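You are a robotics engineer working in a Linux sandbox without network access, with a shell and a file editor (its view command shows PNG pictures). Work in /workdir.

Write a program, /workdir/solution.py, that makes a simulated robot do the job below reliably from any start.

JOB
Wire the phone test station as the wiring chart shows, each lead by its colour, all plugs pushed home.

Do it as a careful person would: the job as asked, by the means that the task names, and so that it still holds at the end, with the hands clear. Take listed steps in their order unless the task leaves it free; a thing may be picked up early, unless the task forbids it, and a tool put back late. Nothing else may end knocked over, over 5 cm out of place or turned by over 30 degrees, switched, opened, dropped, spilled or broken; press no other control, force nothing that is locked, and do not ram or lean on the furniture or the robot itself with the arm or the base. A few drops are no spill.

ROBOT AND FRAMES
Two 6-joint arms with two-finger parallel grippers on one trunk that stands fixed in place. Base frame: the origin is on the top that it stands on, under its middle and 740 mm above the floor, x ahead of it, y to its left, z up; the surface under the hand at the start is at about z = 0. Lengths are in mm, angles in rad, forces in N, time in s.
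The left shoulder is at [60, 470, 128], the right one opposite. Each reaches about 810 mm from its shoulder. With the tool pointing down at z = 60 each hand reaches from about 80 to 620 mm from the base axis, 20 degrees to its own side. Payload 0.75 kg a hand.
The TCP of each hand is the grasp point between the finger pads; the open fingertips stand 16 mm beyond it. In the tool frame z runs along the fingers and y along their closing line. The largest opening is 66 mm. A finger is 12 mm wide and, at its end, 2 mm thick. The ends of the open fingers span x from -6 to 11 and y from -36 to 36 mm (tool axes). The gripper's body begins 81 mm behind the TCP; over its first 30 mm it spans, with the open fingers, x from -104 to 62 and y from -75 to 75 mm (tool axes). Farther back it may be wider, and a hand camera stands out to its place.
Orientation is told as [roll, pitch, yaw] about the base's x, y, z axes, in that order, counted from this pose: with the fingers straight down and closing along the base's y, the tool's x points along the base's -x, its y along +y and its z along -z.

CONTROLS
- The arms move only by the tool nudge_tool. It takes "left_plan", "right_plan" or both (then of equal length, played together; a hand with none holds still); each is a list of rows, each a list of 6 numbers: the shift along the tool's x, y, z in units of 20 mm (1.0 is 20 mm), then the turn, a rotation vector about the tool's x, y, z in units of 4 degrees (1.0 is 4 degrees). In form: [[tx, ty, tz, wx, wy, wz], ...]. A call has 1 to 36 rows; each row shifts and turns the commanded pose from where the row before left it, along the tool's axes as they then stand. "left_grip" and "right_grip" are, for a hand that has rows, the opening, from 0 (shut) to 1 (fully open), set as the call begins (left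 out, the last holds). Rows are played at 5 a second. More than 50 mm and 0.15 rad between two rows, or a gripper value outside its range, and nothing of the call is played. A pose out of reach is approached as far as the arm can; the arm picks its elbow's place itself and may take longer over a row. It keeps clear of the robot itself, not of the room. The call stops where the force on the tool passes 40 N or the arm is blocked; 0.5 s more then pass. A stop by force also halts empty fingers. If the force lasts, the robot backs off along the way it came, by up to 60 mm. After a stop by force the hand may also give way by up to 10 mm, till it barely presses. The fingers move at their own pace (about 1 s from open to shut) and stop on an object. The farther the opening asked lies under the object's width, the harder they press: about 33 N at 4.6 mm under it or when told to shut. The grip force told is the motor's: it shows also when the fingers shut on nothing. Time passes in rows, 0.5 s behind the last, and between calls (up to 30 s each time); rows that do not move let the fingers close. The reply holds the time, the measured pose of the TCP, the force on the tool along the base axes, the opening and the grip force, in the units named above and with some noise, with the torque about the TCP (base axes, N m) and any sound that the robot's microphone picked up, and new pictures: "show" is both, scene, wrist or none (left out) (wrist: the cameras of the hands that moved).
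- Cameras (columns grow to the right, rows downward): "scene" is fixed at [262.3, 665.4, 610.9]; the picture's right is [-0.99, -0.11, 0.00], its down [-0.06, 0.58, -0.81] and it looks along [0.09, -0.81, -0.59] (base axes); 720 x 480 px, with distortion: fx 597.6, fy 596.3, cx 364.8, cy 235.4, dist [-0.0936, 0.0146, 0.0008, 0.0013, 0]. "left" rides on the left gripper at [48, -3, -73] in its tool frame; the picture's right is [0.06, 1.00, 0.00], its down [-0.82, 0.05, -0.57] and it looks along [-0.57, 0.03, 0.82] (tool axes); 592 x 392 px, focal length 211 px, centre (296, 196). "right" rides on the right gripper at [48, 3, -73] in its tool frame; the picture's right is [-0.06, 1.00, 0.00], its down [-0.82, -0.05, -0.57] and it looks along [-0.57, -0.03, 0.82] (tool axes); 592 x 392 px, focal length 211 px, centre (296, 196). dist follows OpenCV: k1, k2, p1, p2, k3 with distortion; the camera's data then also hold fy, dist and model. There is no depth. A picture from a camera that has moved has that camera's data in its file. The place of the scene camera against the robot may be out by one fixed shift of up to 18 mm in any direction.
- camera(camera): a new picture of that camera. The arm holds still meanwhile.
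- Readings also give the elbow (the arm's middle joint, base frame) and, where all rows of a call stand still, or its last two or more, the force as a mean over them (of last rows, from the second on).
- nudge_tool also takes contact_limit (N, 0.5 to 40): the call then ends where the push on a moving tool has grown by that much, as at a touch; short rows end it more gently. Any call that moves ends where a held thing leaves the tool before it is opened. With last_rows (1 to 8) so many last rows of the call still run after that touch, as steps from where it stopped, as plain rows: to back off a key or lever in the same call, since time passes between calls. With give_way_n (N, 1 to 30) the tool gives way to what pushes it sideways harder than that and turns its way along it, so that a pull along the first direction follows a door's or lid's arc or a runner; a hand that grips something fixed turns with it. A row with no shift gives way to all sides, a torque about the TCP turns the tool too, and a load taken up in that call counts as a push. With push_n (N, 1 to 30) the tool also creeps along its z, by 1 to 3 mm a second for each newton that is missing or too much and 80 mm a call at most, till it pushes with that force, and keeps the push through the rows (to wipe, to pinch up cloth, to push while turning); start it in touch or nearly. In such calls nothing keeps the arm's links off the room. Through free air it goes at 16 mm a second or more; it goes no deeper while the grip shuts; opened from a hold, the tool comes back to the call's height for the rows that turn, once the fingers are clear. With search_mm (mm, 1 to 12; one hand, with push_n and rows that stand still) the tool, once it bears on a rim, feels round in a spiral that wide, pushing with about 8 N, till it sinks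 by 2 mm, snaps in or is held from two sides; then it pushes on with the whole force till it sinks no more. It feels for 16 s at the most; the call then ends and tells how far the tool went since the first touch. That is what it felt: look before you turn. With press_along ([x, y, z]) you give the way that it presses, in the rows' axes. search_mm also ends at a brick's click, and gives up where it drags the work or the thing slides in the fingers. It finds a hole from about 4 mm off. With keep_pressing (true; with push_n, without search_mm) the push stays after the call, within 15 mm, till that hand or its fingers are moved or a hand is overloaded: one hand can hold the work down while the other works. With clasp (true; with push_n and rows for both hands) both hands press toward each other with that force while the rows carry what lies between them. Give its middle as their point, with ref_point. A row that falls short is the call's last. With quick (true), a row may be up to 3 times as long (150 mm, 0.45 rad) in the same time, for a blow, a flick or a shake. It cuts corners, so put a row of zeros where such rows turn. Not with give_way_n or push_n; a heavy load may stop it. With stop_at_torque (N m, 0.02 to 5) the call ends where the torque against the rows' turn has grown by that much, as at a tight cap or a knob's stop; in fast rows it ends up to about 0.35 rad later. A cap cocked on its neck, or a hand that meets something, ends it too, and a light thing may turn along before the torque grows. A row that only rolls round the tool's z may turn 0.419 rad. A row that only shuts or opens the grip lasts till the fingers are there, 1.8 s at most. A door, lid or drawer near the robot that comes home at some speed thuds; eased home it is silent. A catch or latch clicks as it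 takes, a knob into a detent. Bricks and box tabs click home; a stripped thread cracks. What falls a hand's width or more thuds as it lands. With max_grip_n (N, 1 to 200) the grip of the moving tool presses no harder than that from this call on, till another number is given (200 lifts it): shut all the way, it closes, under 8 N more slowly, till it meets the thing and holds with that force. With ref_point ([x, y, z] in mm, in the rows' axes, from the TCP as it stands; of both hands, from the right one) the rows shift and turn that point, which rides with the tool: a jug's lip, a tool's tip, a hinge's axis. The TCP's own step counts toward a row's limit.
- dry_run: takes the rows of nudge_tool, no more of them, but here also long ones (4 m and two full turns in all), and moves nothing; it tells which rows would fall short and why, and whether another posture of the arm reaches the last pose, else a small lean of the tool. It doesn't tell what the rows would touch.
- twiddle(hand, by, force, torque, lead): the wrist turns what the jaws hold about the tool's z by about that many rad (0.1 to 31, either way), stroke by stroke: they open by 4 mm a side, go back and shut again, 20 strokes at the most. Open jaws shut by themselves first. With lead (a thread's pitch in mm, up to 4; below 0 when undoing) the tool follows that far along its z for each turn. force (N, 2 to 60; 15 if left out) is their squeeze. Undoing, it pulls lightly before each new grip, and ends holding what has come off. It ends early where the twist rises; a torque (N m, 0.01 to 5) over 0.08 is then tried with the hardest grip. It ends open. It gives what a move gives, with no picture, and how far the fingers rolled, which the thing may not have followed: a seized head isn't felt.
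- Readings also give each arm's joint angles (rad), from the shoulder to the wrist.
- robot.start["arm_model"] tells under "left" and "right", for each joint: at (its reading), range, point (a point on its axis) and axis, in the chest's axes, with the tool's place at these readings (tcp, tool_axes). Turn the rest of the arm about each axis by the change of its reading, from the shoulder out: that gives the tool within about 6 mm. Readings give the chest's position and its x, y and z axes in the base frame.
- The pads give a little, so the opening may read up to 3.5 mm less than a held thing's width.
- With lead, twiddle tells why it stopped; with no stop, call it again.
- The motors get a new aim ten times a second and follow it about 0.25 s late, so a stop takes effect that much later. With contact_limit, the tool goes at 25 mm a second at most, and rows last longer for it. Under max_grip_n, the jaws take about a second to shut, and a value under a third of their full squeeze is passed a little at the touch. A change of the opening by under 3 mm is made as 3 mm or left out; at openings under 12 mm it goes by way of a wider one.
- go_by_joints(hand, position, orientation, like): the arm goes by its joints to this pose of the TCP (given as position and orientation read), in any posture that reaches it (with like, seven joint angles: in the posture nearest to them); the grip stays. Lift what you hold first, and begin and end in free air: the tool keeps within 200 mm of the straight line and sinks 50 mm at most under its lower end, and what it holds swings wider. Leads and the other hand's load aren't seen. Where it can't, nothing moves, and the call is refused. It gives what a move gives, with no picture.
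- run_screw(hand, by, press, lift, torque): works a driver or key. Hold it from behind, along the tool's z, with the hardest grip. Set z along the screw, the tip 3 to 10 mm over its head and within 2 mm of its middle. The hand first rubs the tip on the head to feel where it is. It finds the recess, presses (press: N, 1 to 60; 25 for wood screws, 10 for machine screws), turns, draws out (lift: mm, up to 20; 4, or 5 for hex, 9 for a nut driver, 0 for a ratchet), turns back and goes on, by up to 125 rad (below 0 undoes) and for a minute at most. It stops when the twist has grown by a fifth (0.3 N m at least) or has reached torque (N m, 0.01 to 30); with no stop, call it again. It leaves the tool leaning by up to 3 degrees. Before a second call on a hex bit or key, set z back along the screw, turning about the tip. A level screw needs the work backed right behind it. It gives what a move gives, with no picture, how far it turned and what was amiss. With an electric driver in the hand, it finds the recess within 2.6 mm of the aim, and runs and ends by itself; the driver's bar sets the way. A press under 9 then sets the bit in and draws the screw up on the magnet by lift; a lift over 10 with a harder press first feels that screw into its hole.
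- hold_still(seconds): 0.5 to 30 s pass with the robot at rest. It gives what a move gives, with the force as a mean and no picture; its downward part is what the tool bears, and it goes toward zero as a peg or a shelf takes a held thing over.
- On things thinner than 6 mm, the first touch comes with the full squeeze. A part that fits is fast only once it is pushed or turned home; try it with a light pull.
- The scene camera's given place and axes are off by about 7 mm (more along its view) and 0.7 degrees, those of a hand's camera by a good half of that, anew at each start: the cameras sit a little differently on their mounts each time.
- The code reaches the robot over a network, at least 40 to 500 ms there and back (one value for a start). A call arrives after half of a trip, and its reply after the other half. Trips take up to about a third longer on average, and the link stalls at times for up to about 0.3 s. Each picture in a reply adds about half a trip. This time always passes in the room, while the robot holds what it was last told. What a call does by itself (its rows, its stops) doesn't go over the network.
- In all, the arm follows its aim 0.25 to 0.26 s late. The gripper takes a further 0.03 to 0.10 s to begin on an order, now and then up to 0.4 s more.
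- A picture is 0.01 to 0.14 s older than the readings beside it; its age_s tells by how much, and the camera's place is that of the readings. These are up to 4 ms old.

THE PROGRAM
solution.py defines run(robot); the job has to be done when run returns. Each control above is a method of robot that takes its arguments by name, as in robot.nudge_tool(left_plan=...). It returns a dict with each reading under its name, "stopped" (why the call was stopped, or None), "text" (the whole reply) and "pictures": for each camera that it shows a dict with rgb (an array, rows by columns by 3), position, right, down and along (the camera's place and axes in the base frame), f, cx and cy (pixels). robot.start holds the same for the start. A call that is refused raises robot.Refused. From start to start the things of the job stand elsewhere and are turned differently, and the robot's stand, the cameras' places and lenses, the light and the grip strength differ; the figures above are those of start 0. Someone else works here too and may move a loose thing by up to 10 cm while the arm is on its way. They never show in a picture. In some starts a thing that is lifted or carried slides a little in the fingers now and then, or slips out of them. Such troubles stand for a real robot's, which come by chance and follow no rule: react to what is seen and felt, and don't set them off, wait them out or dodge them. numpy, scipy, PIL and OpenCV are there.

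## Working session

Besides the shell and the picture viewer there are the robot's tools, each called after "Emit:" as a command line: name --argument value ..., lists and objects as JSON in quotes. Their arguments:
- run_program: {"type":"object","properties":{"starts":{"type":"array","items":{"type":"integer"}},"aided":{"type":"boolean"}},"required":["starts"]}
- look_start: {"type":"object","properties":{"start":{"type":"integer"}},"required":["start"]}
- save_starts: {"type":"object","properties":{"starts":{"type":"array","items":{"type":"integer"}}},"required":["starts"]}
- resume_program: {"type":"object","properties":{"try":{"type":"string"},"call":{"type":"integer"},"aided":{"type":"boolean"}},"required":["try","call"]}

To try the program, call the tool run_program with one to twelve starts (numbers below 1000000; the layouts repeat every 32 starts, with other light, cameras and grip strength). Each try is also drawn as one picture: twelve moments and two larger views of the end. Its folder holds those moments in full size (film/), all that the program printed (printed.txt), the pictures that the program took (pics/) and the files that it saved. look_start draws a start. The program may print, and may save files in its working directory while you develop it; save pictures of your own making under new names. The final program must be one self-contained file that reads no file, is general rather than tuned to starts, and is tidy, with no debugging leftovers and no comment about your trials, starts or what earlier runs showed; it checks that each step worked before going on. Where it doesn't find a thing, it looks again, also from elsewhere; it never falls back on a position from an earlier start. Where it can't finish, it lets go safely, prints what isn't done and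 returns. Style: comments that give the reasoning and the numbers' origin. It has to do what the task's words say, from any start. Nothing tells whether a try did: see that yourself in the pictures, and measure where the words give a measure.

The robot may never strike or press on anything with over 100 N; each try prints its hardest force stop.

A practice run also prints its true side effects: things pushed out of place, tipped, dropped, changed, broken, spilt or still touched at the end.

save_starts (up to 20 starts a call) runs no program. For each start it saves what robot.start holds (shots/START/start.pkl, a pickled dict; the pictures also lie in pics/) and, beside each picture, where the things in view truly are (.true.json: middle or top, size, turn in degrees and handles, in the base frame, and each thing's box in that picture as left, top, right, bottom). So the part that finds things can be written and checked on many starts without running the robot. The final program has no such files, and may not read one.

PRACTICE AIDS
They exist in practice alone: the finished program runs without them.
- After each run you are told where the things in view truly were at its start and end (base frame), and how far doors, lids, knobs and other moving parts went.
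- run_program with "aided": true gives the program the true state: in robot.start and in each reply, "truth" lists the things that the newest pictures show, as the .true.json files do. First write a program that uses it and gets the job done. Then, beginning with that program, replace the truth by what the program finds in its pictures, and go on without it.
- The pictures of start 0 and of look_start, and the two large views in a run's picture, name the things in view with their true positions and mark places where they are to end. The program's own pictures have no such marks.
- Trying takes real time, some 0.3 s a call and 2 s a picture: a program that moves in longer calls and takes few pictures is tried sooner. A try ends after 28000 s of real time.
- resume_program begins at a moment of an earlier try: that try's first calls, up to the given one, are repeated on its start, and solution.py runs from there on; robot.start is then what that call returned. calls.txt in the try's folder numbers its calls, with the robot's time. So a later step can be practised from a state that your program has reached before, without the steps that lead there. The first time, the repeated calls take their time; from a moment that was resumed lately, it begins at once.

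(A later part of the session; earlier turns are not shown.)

```bash
cd /workdir && cat src/h_job.py
```

```text
# ---------------------------------------------------------------- the job

# The wiring chart: each lead's wide and narrow end.
WIRING = {"yellow": ("computer READER", "battery reader LINK"),
          "blue": ("charger POWER", "meter IN"),
          "red": ("meter OUT", "green phone"),
          "black": ("computer PHONE", "pink phone")}


class Grip:
    """How a hand takes a lead. `place` is where the fingertips meet the bench, in the frame of
    the plug's foot: beside the body, or else beside the cable."""

    def __init__(self, hand, lean, kind, place=None):
        self.hand, self.lean, self.on_body = hand, lean, place is None
        self.place = along(-11) if self.on_body else place
        self.width = kind.width if self.on_body else CABLE
        self.opening = self.width + (12 if self.on_body else 9)

    def pose(self, plug, height=0.0):
        """The tool's pose. The tip's lowest corner is 4 mm behind the middle of its edge."""
        axes = tool_axes(0, self.lean)
        return plug.foot @ self.place @ frame(axes, (-4, 0, height) - axes @ (TIP_NEAR * [1, 0, 1]))


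def trail_places(plug, trail):
    """Frames along the cable that face the plug, in the frame of its foot."""
    points = apply(invert(plug.foot), trail) * [1, 1, 0]
    return [frame(about_z(np.arctan2(*(ahead - behind)[1::-1])), point)
            for ahead, point, behind in zip(points, points[1:], points[2:])]


class Job(Rig):
    def __init__(self, robot):
        super().__init__(robot)
        self.seen = {}          # (colour, kind): the plug as last seen lying on the bench
        self.mirages = []       # things that were taken for plugs, and weren't
        self.home = {}          # socket: the colour of the plug that is in it
        self.held = None        # the plug that the busy hand has, in the tool's frame

    def mouth(self, socket):
        return self.world.station @ socket.place

    # ------------------------------------------------------------ finding a plug

    def remember(self, sight, colour):
        """Notes the loose plugs of this colour, and those of leads that haven't been seen yet."""
        eye = sight.camera[:3, 3]
        for lead, names in WIRING.items():
            kinds = [SOCKETS[name].kind for name in names if SOCKETS[name] not in self.home]
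            if not kinds or lead != colour and any((lead, kind) in self.seen for kind in kinds):
                continue
            seated = [apply(self.mouth(socket), (-12, 0, 0)) for socket in self.home if self.home[socket] == lead]
            for plug in sight.find(lead, kinds)[::-1]:
                ray = (plug.middle - eye) / np.linalg.norm(plug.middle - eye)
                note("      saw", lead, plug.kind.name, plug.middle[:2].round(), round(np.degrees(plug.heading)), round(plug.merit, 2)) if plug.merit > 0.3 else 0
                if plug.merit > 0.42 and all(np.linalg.norm(np.cross(spot - eye, ray)) > 14 for spot in seated) \
                        and all(other.colour != lead or np.linalg.norm(other.middle - plug.middle) > 12 for other in self.mirages):
                    self.seen[lead, plug.kind] = plug

    def locate(self, colour, socket, near):
        """Looks down on the plug: where it was last seen, or else all over the bench from `near` outward."""
        key = colour, socket.kind
        spots = lattice(np.arange(self.world.state[0] - 80, 0, -110), np.arange(-420, 421, 140), [0])
        spots = sorted(spots, key=lambda spot: np.linalg.norm((spot - near) * [1.5, 1, 0]))
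        spots.insert(0, near)
        for _ in range(len(spots) + 8):
            hint = self.seen.pop(key, None)
            if hint is None and not spots:
                break
            spot = spots.pop(0) if hint is None else hint.middle
            grip = hint and self.direct_grip(hint, socket)
            sight = self.look_down(spot, sorted(self.hands, key=lambda hand: -spot[1] * hand.sign - 40 * (hand is self.busy)
                                                - 999 * bool(grip and grip.hand is hand)))
            if sight:
                note("   look", self.robot.n, self.busy.side, spot[:2].round(), self.world.fit)
                self.remember(sight, colour)
                if key in self.seen and np.linalg.norm((self.seen[key].middle - spot) * [0.6, 1, 0]) < 35:
                    return sight, self.seen.pop(key)
        raise Setback("the plug isn't to be seen")

    # ------------------------------------------------------------ choosing a grip

    def can_hold(self, grip, plug, heights=(0, 55)):
        return self.reaches(grip.hand, grip.opening, *(grip.pose(plug, height) for height in heights))

    def direct_grip(self, plug, socket):
        """A grip with which one hand can both pick the plug up and push it in. At these leans
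        the fingers stay clear of the device's front, and the camera sees the socket."""
        seated = plug.at(self.mouth(socket))
        for hand in sorted(self.hands, key=lambda hand: -seated.middle[1] * hand.sign):
            for lean in (0.5, 0.6, 0.7, 0.38, 0.25):
                grip = Grip(hand, lean, plug.kind)
                if self.can_hold(grip, plug) and self.can_hold(grip, seated, (0, 40)):
                    return grip
        return None

    def crossed(self, sight, clutter, place, back, front, half):
        """About how many mm2 of other cables lie on or hang over a rectangle of the bench.
        Plugged leads sag from the sockets' height to the bench within some 150 mm."""
        top = np.interp(self.world.state[0] - place[0, 3], (50, 170), (42, 10))
        spots = lattice(np.arange(back, front + 0.1), np.arange(-half, half + 0.1), np.arange(2, top, 4))
        return np.mean(sight.read(clutter, apply(place, spots))) * (front - back) * 2 * half

    def shifting_grip(self, sight, clutter, plug, trail, socket, shun):
        """The grip on body or cable that other cables hinder least. `shun` are places that failed."""
        options = []
        for place in [None] + trail_places(plug, trail)[1:]:
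            grip = Grip(None, 0, plug.kind, place)
            spot = plug.foot @ grip.place
            cost = self.crossed(sight, clutter, spot, -8, 9, grip.opening / 2 + 1.5) \
                + 0.2 * self.crossed(sight, clutter, spot, -14, 14, grip.opening / 2 + 7) \
                + 0.1 * np.linalg.norm(grip.place[:2, 3]) + 60 * sum(np.linalg.norm(spot[:2, 3] - old) < 14 for old in shun)
            options.append((cost, place))
        hands = sorted(self.hands, key=lambda hand: -(plug.middle[1] + self.mouth(socket)[1, 3] / 2) * hand.sign)
        for cost, place in sorted(options, key=lambda option: option[0]):
            for hand in hands:
                for lean in (0.3, 0.1, 0.5, -0.1) if place is None else (0.05, 0.25, -0.15, 0.45):
                    grip = Grip(hand, lean, plug.kind, place)
                    if self.can_hold(grip, plug):
                        note("   shift grip", hand.side, lean, grip.place[:2, 3].round(), round(cost, 1), len(trail))
                        return grip
        raise Setback("no hand can take the lead where it lies")

    def free_spot(self, sight, grip, plug, socket):
        """Where to lay the plug down, clear of cables, so that it can be taken to its socket."""
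        mouth = self.mouth(socket)[:3, 3]
        spots = lattice(mouth[0] - np.arange(55, 260, 15), np.arange(-390, 391, 15), (0, -0.4, 0.4, -0.8, 0.8))
        for other, colour in self.home.items():
            if colour == plug.colour:
                # The cable is 380 mm long, and needs some of that to bend.
                spots = spots[np.linalg.norm(spots[:, :2] - self.mouth(other)[:2, 3], axis=1) < 250]
        costs = (np.linalg.norm(spots[:, :2] - plug.pose[:2, 3], axis=1) + 50 * np.abs(spots[:, 2])
                 + np.linalg.norm(spots[:, :2] - (mouth - 110 * X)[:2], axis=1)) / 2
        places = [plug.at(frame(about_z(heading), (x, y, plug.kind.height / 2))) for x, y, heading in spots]

        def best(costs):
            stopgap = None
            for k in np.argsort(costs):
                if self.can_hold(grip, places[k]):
                    # The plug won't come to rest quite where it is put.
                    if all(self.direct_grip(places[k].at(shifted(places[k].pose, Y * aside)), socket) for aside in (-15, 15)):
                        return places[k]
                    stopgap = stopgap or places[k]
            if stopgap is None:
                raise Setback("there is no room to lay the plug down")
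            return stopgap

        spot = best(costs)
        if np.linalg.norm(spot.middle - plug.middle) > 60:
            sight = self.look_down(spot.middle, [grip.hand]) or sight
        area = lattice(np.arange(-54, 22, 3), np.arange(-33, 34, 3), [5])
        weights = np.minimum(1, np.exp((14 - np.hypot(area[:, 1], np.maximum(np.abs(area[:, 0] + 12) - 14, 0))) / 8))
        points = np.array([apply(place.pose, area * [1, 1, 0]) for place in places])
        doubt = np.where(np.linalg.norm(points - sight.camera[:3, 3], axis=-1) < 290,
                         0.15 * (1 - sight.read(sight.bench, points)), 0.15)
        return best(costs + 10 * (sight.read(sight.clutter(), points) + doubt) @ weights)

    # ------------------------------------------------------------ picking up and laying down

    def pick(self, grip, plug, pull):
        """Takes the lead from the bench, draws it back by `pull` from under other cables, and lifts it."""
        hand = grip.hand
        self.travel(hand, grip.pose(plug, 55), pace=40, grip=66, show="wrist")
        sight = self.look(hand)
        before = plug  # DEV
        plug = sight.track(plug, 14, 0.3)
        note("   hover", self.robot.n, round(plug.merit, 2), gap(before.pose, plug.pose) * [1, 1, 1, 57, 57, 57], self.world.fit)
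        if plug.merit < 0.3:
            raise Setback("the plug isn't where it was")
        if not grip.on_body:
            places = trail_places(plug, sight.trail(plug)) + [shifted(grip.place, 8 * Z)]
            nearest = min(places, key=lambda place: np.linalg.norm(place[:3, 3] - grip.place[:3, 3]))
            grip.place = frame(grip.place[:3, :3], nearest[:3, 3] * [1, 1, 0])
        self.go(hand, *[grip.pose(plug, 52)] * 3, grip=grip.opening)
        if grip.on_body:
            self.go(hand, grip.pose(plug, 17), pace=12, show="wrist")
            before = plug  # DEV
            plug = self.look(hand).track(plug, 6, 1.0)
            note("   close", self.robot.n, round(plug.merit, 2), gap(before.pose, plug.pose) * [1, 1, 1, 57, 57, 57])
            if plug.merit < 0.25:
                raise Setback("the plug isn't between the fingers")
        self.settle(hand, grip.pose(plug, 12), 2.0, pace=12)

        # The fingertips are set on the bench, so that they reach as far down the sides as they can.
        goal = grip.pose(plug)
        self.go(hand, grip.pose(plug, -2.5), pace=6, free=False)
        high = self.world.tool(hand)[2, 3] - goal[2, 3]
        note("   down", gap(goal, self.world.tool(hand))[:3])
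        if high > 1.0:
            hand.play([shifted(hand.aim, -Z * min(high + 1, 5))] * 2)
        hand.play([hand.aim] * 5, grip=0, show="wrist" if grip.on_body else "none")
        note("   shut", self.robot.n, hand.opening, gap(goal, self.world.tool(hand))[:3])
        if grip.on_body and hand.opening < 1:
            self.mirages.append(plug)
        self.check_grip(grip)
        lying = plug.foot @ shifted(np.eye(4), Z * plug.kind.height / 2)
        beyond = (invert(lying) @ self.world.tool(hand) - invert(lying) @ goal)[0, 3]
        self.held = plug.at(invert(goal) @ lying @ along(-beyond))
        if grip.on_body:
            self.refit(grip, np.diag([3, 0.5, 0.4, 0.01, 0.03, 0.01]), lattice(np.arange(-7, 7.1), [0], [0]))

        here, back = self.world.tool(hand), -(plug.foot @ grip.place)[:3, 0]
        while pull > 8 and not self.reaches(hand, 0, shifted(here, pull * back + 10 * Z)):
            pull *= 0.8
        self.go(hand, shifted(here, 4 * Z), shifted(here, pull * back + 12 * Z), shifted(here, pull * back + 55 * Z),
                pace=15, show="wrist" if grip.on_body else "none")
        self.check_grip(grip)
        if grip.on_body:
            self.check_free(grip)

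    def check_grip(self, grip):
        """The opening tells a plug from its cable, and from a plug with another cable beside it.
        The pads give by up to 3.5 mm."""
        if not max(grip.width - 3.8, 0.8) < grip.hand.opening < grip.width + 0.6:
            raise Setback(f"the fingers are {grip.hand.opening} mm apart on a thing {grip.width} mm wide")

    def check_free(self, grip):
        """A cable that has come up between the fingers lies on the plug's top."""
        sight, kind = Sight(self.view(grip.hand), self.world.camera(grip.hand), {}), self.held.kind
        top = lattice(np.arange(2 - kind.length, -1), np.arange(1.5, kind.width - 1) - kind.width / 2, [kind.height / 2])
        top = apply(self.world.tool(grip.hand) @ self.held.pose, top)
        top = top[sight.view.sees(sight.pixels(top))]
        share = np.mean(sight.read(np.float32(sight.foreign(self.held.colour)), top)) if len(top) else 0.0
        note("   free", self.robot.n, len(top), round(share, 2))
        if share > 0.2:
            raise Setback("another cable lies on the plug")

    def refit(self, grip, doubt=None, shifts=None):
        """Fits the held plug to the picture. Without `doubt` it looks for a slip between the pads,
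        but not along the line of sight, where the picture tells too little."""
        hand, held = grip.hand, self.held
        self.check_grip(grip)
        sight = Sight(self.view(hand), hand.mount, {})
        if doubt is None:
            ray = apply(invert(held.pose), hand.mount[:3, 3]) + 10 * X
            ray = ray * [1, 0, 1] / np.hypot(ray[0], ray[2])
            doubt = np.diag([0, 0.5, 0, 0.01, 0.06, 0.01])
            doubt[0, :3], doubt[2, :3] = 0.2 * ray, 3 * np.cross(ray, Y)
            shifts = np.outer(np.arange(-7, 7.1, 0.7), np.cross(ray, Y))
        fits = [sight.fit(sight.view, held, doubt, (4, 3, 2, 2), first) for first in (held, sight.slide(sight.view, held, shifts))]
        best = max(fits, key=lambda fit: fit.merit + 0.1 * (fit is fits[0]))
        note("   held", self.robot.n, [round(float(f.merit), 2) for f in fits], gap(np.eye(4), invert(held.pose) @ best.pose) * [1, 1, 1, 57, 57, 57], hand.opening)
        if best.merit > 0.6:
            self.held = best

    def let_go(self, hand):
        self.held = None
        hand.play([hand.aim] * 3, grip=min(hand.opening + 12, 66))
        here = self.world.tool(hand)
        self.go(hand, shifted(here, 45 * Z - 10 * here[:3, 2]), pace=15)

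    def lay_down(self, hand, spot):
        goal = spot.pose @ invert(self.held.pose)
        self.travel(hand, shifted(goal, 15 * Z), 85)
        self.go(hand, shifted(goal, Z), pace=7, free=False)
        self.let_go(hand)
        self.seen[spot.colour, spot.kind] = spot

    def recover(self):
        """Lays down what is held, a little way from the station, and lifts the open hand."""
        hand = self.busy
        try:
            if self.held:
                here = self.world.tool(hand)
                plug = self.held.at(here @ self.held.pose)
                here = shifted(here, -X * np.clip(plug.pose[0, 3] + 55 - self.world.state[0], 0, 55))
                self.go(hand, here, shifted(here, Z * (1 - plug.foot[2, 3])), pace=12, free=False)
        except Setback:
            pass
        try:
            if self.world.tool(hand)[2, 3] < 75 or hand.opening < 20:
                self.let_go(hand)
        except Setback:
            hand.play([shifted(hand.aim, 40 * Z)] * 2)

    # ------------------------------------------------------------ plugging in

    def insert(self, grip, socket):
        hand, nose = grip.hand, socket.kind.nose

        def before(distance):
            return self.mouth(socket) @ along(-nose - distance) @ invert(self.held.pose)

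        def aim():
            sight = self.look(hand)
            self.refit(grip)
            found = socket.find(sight.view, sight.camera, self.mouth(socket))
            note("   socket", round(socket.score, 2), self.world.fit, None if found is None else gap(self.mouth(socket), found)[:3])
            if found is not None:
                socket.place = invert(self.world.station) @ found

        self.travel(hand, before(40), 90, show="wrist")
        aim()
        hand.heard = ""
        for _ in range(3):
            self.go(hand, before(16), pace=10, show="wrist")
            aim()
            # The last stretch is always gone forward, so that no joint has to turn back in the push.
            for _ in range(3):
                self.go(hand, before(9), before(3.5), pace=4)
                off = apply(invert(self.mouth(socket)) @ self.world.tool(hand) @ self.held.pose, (nose, 0, 0))
                note("   nose", off)
                if np.hypot(*off[1:]) < 1.5:
                    break
            self.check_grip(grip)
            reply = hand.play([hand.aim] * 3, push_n=27, search_mm=4, press_along=self.held.pose[:3, 0].tolist())
            note("   push", self.robot.n, gap(np.eye(4), invert(self.mouth(socket)) @ self.world.tool(hand) @ self.held.pose) * [1, 1, 1, 57, 57, 57], hand.heard, reply.get(f"the {hand.side} tool went since the first touch"), (reply["stopped"] or "")[:80])
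            if "snap" in hand.heard:
                self.home[socket] = self.held.colour
                return self.let_go(hand)
        raise Setback("the plug doesn't go in")

    def connect(self, colour, socket):
        """Finds the plug, frees it or passes it to the other hand if need be, and pushes it home."""
        near, shun, shifts = self.mouth(socket)[:3, 3] - 110 * X, [], 0
        for _ in range(8):
            grip = None
            try:
                sight, plug = self.locate(colour, socket, near)
                near, kind, trail = plug.middle, plug.kind, sight.trail(plug)
                clutter = sight.clutter(plug, trail)
                crossed = self.crossed(sight, clutter, plug.foot, -kind.length - 3, kind.nose, kind.width / 2 + 7)
                grip = self.direct_grip(plug, socket)
                note(self.robot.n, colour, socket.name, plug.middle[:2].round(), round(np.degrees(plug.heading)), "merit", round(plug.merit, 2), "crossed", round(crossed), grip and (grip.hand.side, grip.lean))
                body = (plug.foot @ along(-11))[:2, 3]
                if grip and crossed < 12 + 15 * shifts and all(np.linalg.norm(body - old) > 14 for old in shun):
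                    self.pick(grip, plug, 6)
                    return self.insert(grip, socket)
                grip = self.shifting_grip(sight, clutter, plug, trail, socket, shun)
                spot = self.free_spot(sight, grip, plug, socket)
                note("   spot", spot.middle[:2].round(), round(np.degrees(spot.heading)))
                self.pick(grip, plug, np.linalg.norm(grip.place[:2, 3]) + kind.nose + 8 if crossed > 5 else 6)
                self.lay_down(grip.hand, spot)
                shifts += 1
            except Setback as setback:
                note("SETBACK", self.robot.n, setback)
                if grip and self.world.tool(self.busy)[2, 3] < 30 and self.held is None:
                    shun.append((plug.foot @ grip.place)[:2, 3])
                if self.held:
                    near = (self.world.tool(self.busy) @ self.held.pose)[:3, 3]
                self.recover()

    def run(self):
        self.survey()
        # The short leads go first, as their loops keep to the ends of the row. Of the long ones,
        # the first is the one that has to change hands, while the bench's middle is still bare.
        order = ["yellow", "blue"] + ["black", "red"][::1 if self.world.state[1] < -15 else -1]
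        for colour in order:
            # The end that has the shorter way goes first, and so drags the other one least.
            for name in WIRING[colour][::-1 if colour == "blue" else 1]:
                self.connect(colour, SOCKETS[name])
        self.call(None)
        print("home", len(self.home), "calls", self.robot.n)  # DEV
```

```bash
cd /workdir && cat src/b_shapes.py src/c_hand.py src/d_world.py
```

```text
# ---------------------------------------------------------------- models of what is seen
# A model is a table of points on a thing's edges. Each row: the point (on the axis of the
# edge's rounding), the normals of the two faces that meet there, the rounding's radius, the
# colour weights under which the inside is higher than the outside, and 1 for a flat border
# (there the second normal points outward in the face).

DARK, WARM, RED, GREEN = (-.33, -.33, -.33), (.7, 0, -.7), (.7, -.7, 0), (-.7, .7, 0)
BLUE, YELLOW, WHITE = (-.7, 0, .7), (.35, .35, -.7), (-1.5, 0, 1.7)
X, Y, Z = np.eye(3)


def edge(start, end, first, second, radius, colour, count, flat=0):
    along = np.linspace(start, end, 2 * count + 1)[1::2]
    return np.hstack([along, np.tile(np.r_[first, second, radius, colour, flat], (count, 1))])


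def box_edges(low, high, radius, colour, counts, corner=0.0):
    """The twelve edges of a rounded box; `corner` is a larger radius of the upright ones."""
    low, high, rows = np.array(low, float), np.array(high, float), []
    middle, half, corner = (low + high) / 2, (high - low) / 2, max(corner, radius)
    for a, b, c in ((0, 1, 2), (1, 2, 0), (2, 0, 1)):
        r = corner if a == 2 else radius
        run = np.eye(3)[a] * (half[a] - (radius if a == 2 else corner))
        for first in (np.eye(3)[b], -np.eye(3)[b]):
            for second in (np.eye(3)[c], -np.eye(3)[c]):
                centre = middle + first * (half[b] - r) + second * (half[c] - r)
                rows.append(edge(centre - run, centre + run, first, second, r, colour, counts[a]))
    return np.vstack(rows)


def panel_edges(near, far, width, height, colour, counts, corner=2.0):
    """The border of a level rectangle, such as a screen."""
    rows = []
    for x, out in ((near, -X), (far, X)):
        rows.append(edge((x, corner - width / 2, height), (x, width / 2 - corner, height),
                         Z, out, 0, colour, counts[1], 1))
    for s in (-1, 1):
        rows.append(edge((near + corner, s * width / 2, height), (far - corner, s * width / 2, height),
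                         Z, s * Y, 0, colour, counts[0], 1))
    return np.vstack(rows)


class Device:
    """A box of the station. Its frame: under the middle of the front, x into it, z up."""

    def __init__(self, size, colour, place, screen=None, screen_colour=DARK, foot=0.0,
                 radius=2.5, corner=0.0):
        depth, width, height = size
        self.low, self.high = np.array([0, -width / 2, foot]), np.array([depth, width / 2, height])
        self.place = place
        parts = [box_edges(self.low, self.high, radius, colour, (12, 12, 2 if foot else 6), corner)]
        if screen is not None:
            parts.append(panel_edges(*screen, height, screen_colour, (8, 10), corner or 2.0))
        self.edges = np.vstack(parts)


def phone(colour, place):
    return Device((152, 76, 48), colour, place, (5, 143.5, 66), -np.array(colour) + np.array(DARK) / 2,
                  foot=33.7, radius=2.0, corner=10.0)


# Sizes and places along the row were measured from hand camera pictures, to about half a millimetre.
DEVICES = {
    "reader": Device((119, 69.5, 56), WARM, 275, (9, 34.5, 55.5)),
    "computer": Device((124, 124, 63), DARK, 160, (27.5, 96, 104.5)),
    "green phone": phone(GREEN, 40),
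    "pink phone": phone(RED, -60),
    "meter": Device((69.5, 94, 59), DARK, -175, (15, 54, 74.5)),
    "charger": Device((100, 65.5, 59), WHITE, -275),
}


# ---------------------------------------------------------------- pictures

class View:
    """A hand camera's picture, scaled so that the bench top is (1, 1, 1)."""

    def __init__(self, picture, free):
        self.f = picture["f"]
        self.centre = np.array([picture["cx"], picture["cy"]]) - 0.5
        self.free = free
        rgb = picture["rgb"].astype(np.float32)
        self.rgb = rgb / bench_colour(rgb, free)
        self.size = np.array(rgb.shape[1::-1])

    def project(self, points):
        """Pixels of points in the camera's frame."""
        return self.centre + self.f * points[..., :2] / np.maximum(points[..., 2:], 1.0)

    def sample(self, pixels, image=None):
        flat = np.asarray(pixels, np.float32).reshape(-1, 2)
        padded = np.zeros((-(-len(flat) // 1024) * 1024 or 1024, 2), np.float32)
        padded[:len(flat)] = flat
        image = self.rgb if image is None else image
        values = cv2.remap(image, padded.reshape(-1, 1024, 2), None, cv2.INTER_LINEAR)
        return values.reshape((-1,) + image.shape[2:])[:len(flat)].reshape(pixels.shape[:-1] + image.shape[2:])

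    def sees(self, pixels):
        return self.sample(pixels, self.free) > 0.99

    def without(self, mask):
        """The same picture, with more of it marked as covered."""
        view = copy.copy(self)
        view.free = self.free * (mask < 0.5)
        return view

    def outline(self, edges, pose):
        """The visible edge points of a model at this pose in the camera's frame: their rows,
        their places in the model, their pixels and the outward directions in the picture."""
        eye = -pose[:3, :3].T @ pose[:3, 3]
        points, first, second, flat = edges[:, :3], edges[:, 3:6], edges[:, 6:9], edges[:, 13] > 0
        tangent = np.cross(first, second)
        ray = points - eye
        ray /= np.linalg.norm(ray, axis=1)[:, None]
        out = np.cross(tangent, ray)
        across = np.linalg.norm(out, axis=1)
        out *= (np.sign(np.sum(out * np.where(flat[:, None], second, first + second), 1))
                / np.maximum(across, 1e-6))[:, None]
        shown = np.where(flat, np.sum(first * ray, 1) < -0.15,
                         (np.sum(out * first, 1) > 0) & (np.sum(out * second, 1) > 0))
        points = points + edges[:, 9:10] * out
        seen = apply(pose, points)
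        rows = np.flatnonzero(shown & (across > 0.2) & (seen[:, 2] > 20))
        points, seen = points[rows], seen[rows]
        pixels = self.project(seen)
        run = self.project(seen + tangent[rows] @ pose[:3, :3].T * 0.1) - pixels
        normals = run[:, ::-1] * [1, -1] / np.maximum(np.linalg.norm(run, axis=1), 1e-9)[:, None]
        outward = self.project(seen + out[rows] @ pose[:3, :3].T * 0.1) - pixels
        return rows, points, pixels, normals * np.sign(np.sum(normals * outward, 1))[:, None]

    def find_edges(self, pixels, normals, colours, reach, least=0.02):
        """For each point, the step in colour nearest to it along its normal: where it lies,
        and whether there is one."""
        steps = np.arange(-reach - 1.5, reach + 1.6, 0.5)
        line = pixels[:, None] + normals[:, None] * steps[:, None]
        side = normals[:, None, ::-1] * [1, -1]
        profile = sum(self.sample(line + k * side) for k in (-1, 0, 1)) / 3
        profile = np.einsum("nsc,nc->ns", profile, colours)
        slope = (profile[:, :-4] - profile[:, 4:]) / 2
        steps = steps[2:-2]
        middle = slope[:, 1:-1]
        peaks = (middle >= slope[:, :-2]) & (middle > slope[:, 2:]) & self.sees(line)[:, 3:-3]
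        merit = np.where(peaks, middle, 0) * np.exp(-0.5 * (steps[1:-1] / reach) ** 2 * 2)
        best = merit.argmax(1) + 1
        n = np.arange(len(pixels))
        before, top, after = slope[n, best - 1], slope[n, best], slope[n, best + 1]
        offset = steps[best] + 0.25 * (before - after) / np.minimum(before - 2 * top + after, -1e-6)
        found = (merit.max(1, initial=0) > 0) & (top > least) & self.sees(pixels)
        return pixels + normals * offset[:, None], found

    def misfit(self, seen, targets, normals):
        """How far points in the camera's frame lie off their edges (pixels), and how that
        changes as they shift along the camera's axes."""
        off = np.sum((self.project(seen) - targets) * normals, 1)
        slope = np.c_[normals, -np.sum(normals * seen[:, :2], 1) / seen[:, 2]] * (self.f / seen[:, 2:])
        return off, slope


def bench_colour(rgb, free):
    """The commonest pale, slightly warm colour in the picture."""
    pixels = rgb[::3, ::3][free[::3, ::3] > 0] + 1
    red, blue = np.log(pixels[:, 0] / pixels[:, 1]), np.log(pixels[:, 2] / pixels[:, 1])
    pale = pixels[(np.abs(red - 0.13) < 0.2) & (np.abs(blue + 0.23) < 0.25) & (pixels[:, 1] > 60)]
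    return np.median(pale if len(pale) > 100 else pixels, axis=0).astype(np.float32)


def robust(off, scale):
    """Weights that fade out edges far off the rest."""
    return 1 / (1 + (off / scale) ** 2) ** 2


def hidden(points, eye, low, high):
    """Whether a box stands between the eye and the points (all in the box's frame)."""
    ray = points - eye
    ray = np.where(np.abs(ray) < 1e-6, 1e-6, ray)
    a, b = (low - eye) / ray, (high - eye) / ray
    enter, leave = np.minimum(a, b).max(1), np.maximum(a, b).min(1)
    return (enter < leave) & (enter < 1) & (leave > 0)


# ---------------------------------------------------------------- hands

# A finger's outline in the tool's frame, y counted outward from half the opening. These corners
# were triangulated from hand camera pictures at several openings, with the tip set 16 mm out.
FINGER_ROOT, TIP_FAR, TIP_NEAR, FINGER_BACK = np.array(
    [[-17.7, 4.9, -40.0], [1.2, 0.0, 14.0], [11.0, 0.6, 16.0], [17.8, 17.7, -20.0]])


def gripper_points(opening):
    """Points on the fingers, the camera and the gripper's body, in the tool's frame."""
    finger = np.array([[11, 2, 16], [1, 2, 14], [15, 10, -2], [-8, 4, -12], [18, 18, -20], [-18, 8, -40], [30, 35, -50]])
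    points = np.vstack([finger + Y * opening / 2,
                        [[72, 25, -62], [35, 25, -55], [62, 75, -81], [-20, 75, -81], [-104, 75, -81], [-104, 0, -81]]])
    return np.vstack([points, points * [1, -1, 1]])


class Hand(Arm):
    """An arm with its camera."""

    def __init__(self, robot, side):
        super().__init__(robot, side)
        self.sign = 1 if side == "left" else -1
        picture = robot.start["pictures"][side]
        axes = np.transpose([picture["right"], picture["down"], picture["along"]])
        self.mount = invert(self.pose) @ frame(Rotation.from_matrix(axes).as_matrix(), picture["position"])

    def finger(self, s):
        corners = np.array([FINGER_ROOT, TIP_FAR, TIP_NEAR, FINGER_BACK])
        return (corners + [0, self.opening / 2, 0]) * [1, s, 1]

    def view(self, margin=2):
        """The newest picture, with the part that the gripper covers marked."""
        picture = self.reply["pictures"][self.side]
        height, width = picture["rgb"].shape[:2]
        covered = np.zeros((height, width), np.uint8)
        for s in (-1, 1):
            seen = apply(invert(self.mount), self.finger(s))
            root, far, near, back = [picture["cx"], picture["cy"]] + picture["f"] * seen[:, :2] / seen[:, 2:] - 0.5
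            up = (root - far) / np.linalg.norm(root - far)
            out = (back - near) / np.linalg.norm(back - near)
            # Some 35 pixels beyond the tip the finger's carriage takes over from its back.
            knee = near + out * 110
            outline = [far + up * 600, far, near, knee, knee + [s * 600, 0], knee + [s * 600, 600]]
            cv2.fillPoly(covered, [np.int32(np.round(np.array(outline) * 16))], 1, shift=4)
        covered[[0, -1]], covered[:, [0, -1]] = 1, 1
        covered = cv2.dilate(covered, np.ones((2 * margin + 1,) * 2, np.uint8))
        return View(picture, (1 - covered).astype(np.float32))

    def finger_points(self):
        """Points on the fingers' outline, the outline's run there, and a way that is outward."""
        points, runs, outs = [], [], []
        for s in (-1, 1):
            root, far, near, back = self.finger(s)
            for a, b, count, out in ((far, root, 14, (-s, 0)), (near, far, 4, (-s, 0)),
                                     (near, (near + back) / 2, 10, (0, -1))):
                points += list(np.linspace(a, b, count + 2)[1:-1])
                runs += [(b - a) / np.linalg.norm(b - a)] * count
                outs += [out] * count
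        return np.array(points), np.array(runs), np.array(outs)

    def find_mount(self):
        """Fits the camera's place to the fingers' outline: it is told up to 8 mm wrong."""
        picture = self.reply["pictures"][self.side]
        view = View(picture, np.pad(np.ones(np.subtract(picture["rgb"].shape[:2], 2), np.float32), 1))
        points, runs, outs = self.finger_points()
        seen = apply(invert(self.mount), points)
        run = view.project(seen + 0.1 * runs @ self.mount[:3, :3]) - view.project(seen)
        normals = run[:, ::-1] * [1, -1] / np.linalg.norm(run, axis=1)[:, None]
        normals *= np.sign(np.sum(normals * outs, 1))[:, None]
        steps = np.arange(-12, 12.1, 1.0)
        shifts = np.stack(np.meshgrid(steps, steps, steps), -1).reshape(-1, 1, 3)
        pixels = view.project(seen + shifts)
        grey = np.minimum(view.rgb.mean(2), 0.7)
        contrast = view.sample(pixels + 2 * normals, grey) - view.sample(pixels - 2 * normals, grey)
        shift = shifts[contrast.sum(1).argmax(), 0]
        for reach in (4, 3, 2, 2):
            targets, found = view.find_edges(view.project(seen + shift), normals,
                                             np.tile(DARK, (len(seen), 1)), reach, 0.08)
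            off, slope = view.misfit(seen + shift, targets, normals)
            weights = found * robust(off, reach / 2)
            shift = shift - np.linalg.solve(slope.T * weights @ slope + 0.01 * np.eye(3), slope.T * weights @ off)
        share = np.mean(found & (np.abs(off) < 0.8))
        if share > 0.6:
            self.mount = shifted(self.mount, -self.mount[:3, :3] @ shift)
        return share


# ---------------------------------------------------------------- the map

class World:
    """Where the station stands and how far each hand truly is from its readings.

    One Kalman filter holds both. Its state: the station's x, y and heading, then for each arm
    six joint offsets and a rest of shift and turn that changes as the arm moves.
    """

    OFFSETS = np.radians([0.7, 0.7, 0.7, 3.0, 3.0, 3.0])
    REST = np.r_[3.0, 3.0, 3.0, np.radians([0.7, 0.7, 0.7])]

    def __init__(self, hands):
        self.first = {hand.side: 3 + 12 * k for k, hand in enumerate(hands)}
        self.state = np.r_[400.0, np.zeros(26)]
        self.spread = np.diag(np.r_[150.0, 150.0, 0.2, np.tile(np.r_[self.OFFSETS, self.REST], 2)] ** 2)
        self.last = {hand.side: hand.pose for hand in hands}

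    @property
    def station(self):
        return frame(about_z(self.state[2]), (*self.state[:2], 0))

    def devices(self):
        return {name: self.station @ shifted(np.eye(4), Y * device.place) for name, device in DEVICES.items()}

    def tool(self, hand):
        """The tool's true pose."""
        errors = self.state[self.first[hand.side]:][:12]
        return moved(hand.forward(hand.q + errors[:6])[0], errors[6:])

    def camera(self, hand):
        return self.tool(hand) @ hand.mount

    def reading(self, hand, pose, q):
        """The joint readings near q at which the tool truly has this pose, or None."""
        errors = self.state[self.first[hand.side]:][:12]
        q = hand.inverse(moved(pose, -errors[6:]), q + errors[:6])
        return None if q is None else q - errors[:6]

    def catch_up(self, hand):
        """The farther the arm has gone, the less is known about the rest of its error."""
        step = gap(self.last[hand.side], hand.pose)
        self.last[hand.side] = hand.pose
        doubt = 1 - np.exp(-(np.linalg.norm(step[:3]) + 200 * np.linalg.norm(step[3:]) + 3) / 400)
        rest = self.first[hand.side] + 6 + np.arange(6)
        keep = np.ones(len(self.state))
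        keep[rest] = np.sqrt(1 - doubt)
        self.state = self.state * keep
        self.spread = self.spread * np.outer(keep, keep)
        self.spread[rest, rest] += doubt * self.REST ** 2

    def match(self, view, camera, poses, reach):
        """The devices' visible edge points (in the station's frame), where the picture has an
        edge near each, its normal, and whether there was one."""
        parts = []
        for name, pose in poses.items():
            rows, points, pixels, normals = view.outline(DEVICES[name].edges, invert(camera) @ pose)
            clear = view.sees(pixels)
            for other in poses:
                if other != name:
                    into = invert(poses[other])
                    clear &= ~hidden(apply(into @ pose, points), apply(into, camera[:3, 3]),
                                     DEVICES[other].low - 1, DEVICES[other].high + 1)
            parts.append(np.c_[points + Y * DEVICES[name].place, pixels, normals, DEVICES[name].edges[rows, 10:13]][clear])
        points, pixels, normals, colours = np.split(np.vstack(parts), [3, 5, 7], axis=1)
        targets, found = view.find_edges(pixels, normals, colours, reach)
        return points, targets, normals, found

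    def rough_places(self, view, camera):
        """Slides each device's outline over the bench and takes the best-fitting row of them."""
        into = invert(camera)
        xs, ys = np.arange(240, 580, 4.0), np.arange(-560, 560, 4.0)
        soft = cv2.GaussianBlur(view.rgb, (0, 0), 1.2)
        scores = {}
        for name, device in DEVICES.items():
            score = np.zeros((len(xs), len(ys)), np.float32)
            # The outline changes with the view, so it is drawn anew for each tile of places.
            for i in range(0, len(xs), 17):
                for j in range(0, len(ys), 14):
                    grid = np.stack(np.meshgrid(xs[i:i + 17], ys[j:j + 14], [0.0], indexing="ij"), -1)[:, :, 0]
                    if abs(grid[..., 1].mean() - device.place) > 260:
                        continue
                    rows, points, _, normals = view.outline(device.edges[::2], into @ frame(np.eye(3), grid.mean((0, 1))))
                    pixels = view.project(apply(into, grid[:, :, None] + points))
                    step = view.sample(pixels - 2 * normals, soft) - view.sample(pixels + 2 * normals, soft)
                    step = np.sum(step * device.edges[::2][rows, 10:13], -1)
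                    score[i:i + 17, j:j + 14] = np.sum(np.clip(step / 0.2, -1, 1) * view.sees(pixels), -1) / max(len(rows), 1)
            scores[name] = score
        names = list(DEVICES)
        window = np.ones((13, 13), np.uint8)      # a device is within 24 mm of where its neighbour says
        gaps = [int(round((DEVICES[a].place - DEVICES[b].place) / 4)) for a, b in zip(names, names[1:])]
        totals = [scores[names[0]]]
        for name, cells in zip(names[1:], gaps):
            totals.append(scores[name] + np.roll(cv2.dilate(totals[-1], window), -cells, 1))
        allowed, places = np.ones_like(totals[0]), {}
        for name, total, cells in zip(names[::-1], totals[::-1], gaps[::-1] + [0]):
            i, j = np.unravel_index(np.where(allowed > 0, total, -9).argmax(), total.shape)
            if scores[name][i, j] > 0.2:
                places[name] = frame(np.eye(3), (xs[i], ys[j], 0))
            allowed = np.zeros_like(total)
            allowed[i, j] = 1
            allowed = np.roll(cv2.dilate(allowed, window), cells, 1)
        return places

    def equations(self, hand, view, spots, targets, normals):
        """The misfit of points of the station and its slope against the state."""
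        tool = self.tool(hand)
        camera, spots = tool @ hand.mount, apply(self.station, spots)
        off, slope = view.misfit(apply(invert(camera), spots), targets, normals)
        slope = slope @ camera[:3, :3].T
        full, h = np.zeros((len(off), len(self.state))), self.first[hand.side]
        full[:, :2], full[:, 2] = slope[:, :2], np.cross(spots - self.station[:3, 3], slope)[:, 2]
        full[:, h + 6:h + 12] = -np.c_[slope, np.cross(spots - tool[:3, 3], slope)]
        full[:, h:h + 6] = full[:, h + 6:h + 12] @ hand.forward(hand.q + self.state[h:h + 6])[1]
        return off, full

    def observe(self, hand, view, reaches=(6, 4, 3, 2, 2), rough=None, least=0.5):
        """Updates the map from a picture, if at least that share of the edges then fits.
        `rough` is a first match that doesn't rest on the map."""
        self.catch_up(hand)
        before, known = self.state, np.linalg.inv(self.spread)
        for reach in reaches:
            points, targets, normals, found = rough or self.match(view, self.camera(hand), self.devices(), reach)
            for scale in ((1e3, 1e3, 30, 12, reach) if rough else (reach, reach / 2)):
                off, slope = self.equations(hand, view, points, targets, normals)
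                # Neighbouring points share their errors, so each counts as good to a pixel only.
                weights = found * robust(off, scale)
                information = known + slope.T * weights @ slope
                self.state = self.state + np.linalg.solve(information, known @ (before - self.state) - slope.T * weights @ off)
            rough = None
        fitting = np.sum(found & (np.abs(off) < 1.0))
        self.fit = int(fitting), len(off)  # DEV
        if fitting < max(15, least * len(off)):
            self.state = before
            return False
        self.spread = np.linalg.inv(information)
        return True

    def survey(self, hand, view):
        """Finds the station in a picture whose pose may be several degrees off."""
        for pitch, yaw in ((0, 0), (0, 1), (0, -1), (1, 0), (-1, 0), (1, 1), (-1, -1), (1, -1), (-1, 1)):
            camera = moved(self.camera(hand), np.r_[0, 0, 0, 0, 0.07 * pitch, 0.12 * yaw])
            places = self.rough_places(view, camera)
            if len(places) >= 3 and self.observe(hand, view, (6, 8, 6, 5, 4, 3, 2, 2),
                                                 self.match(view, camera, places, 6), 0.7):
                return True
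        return False
```

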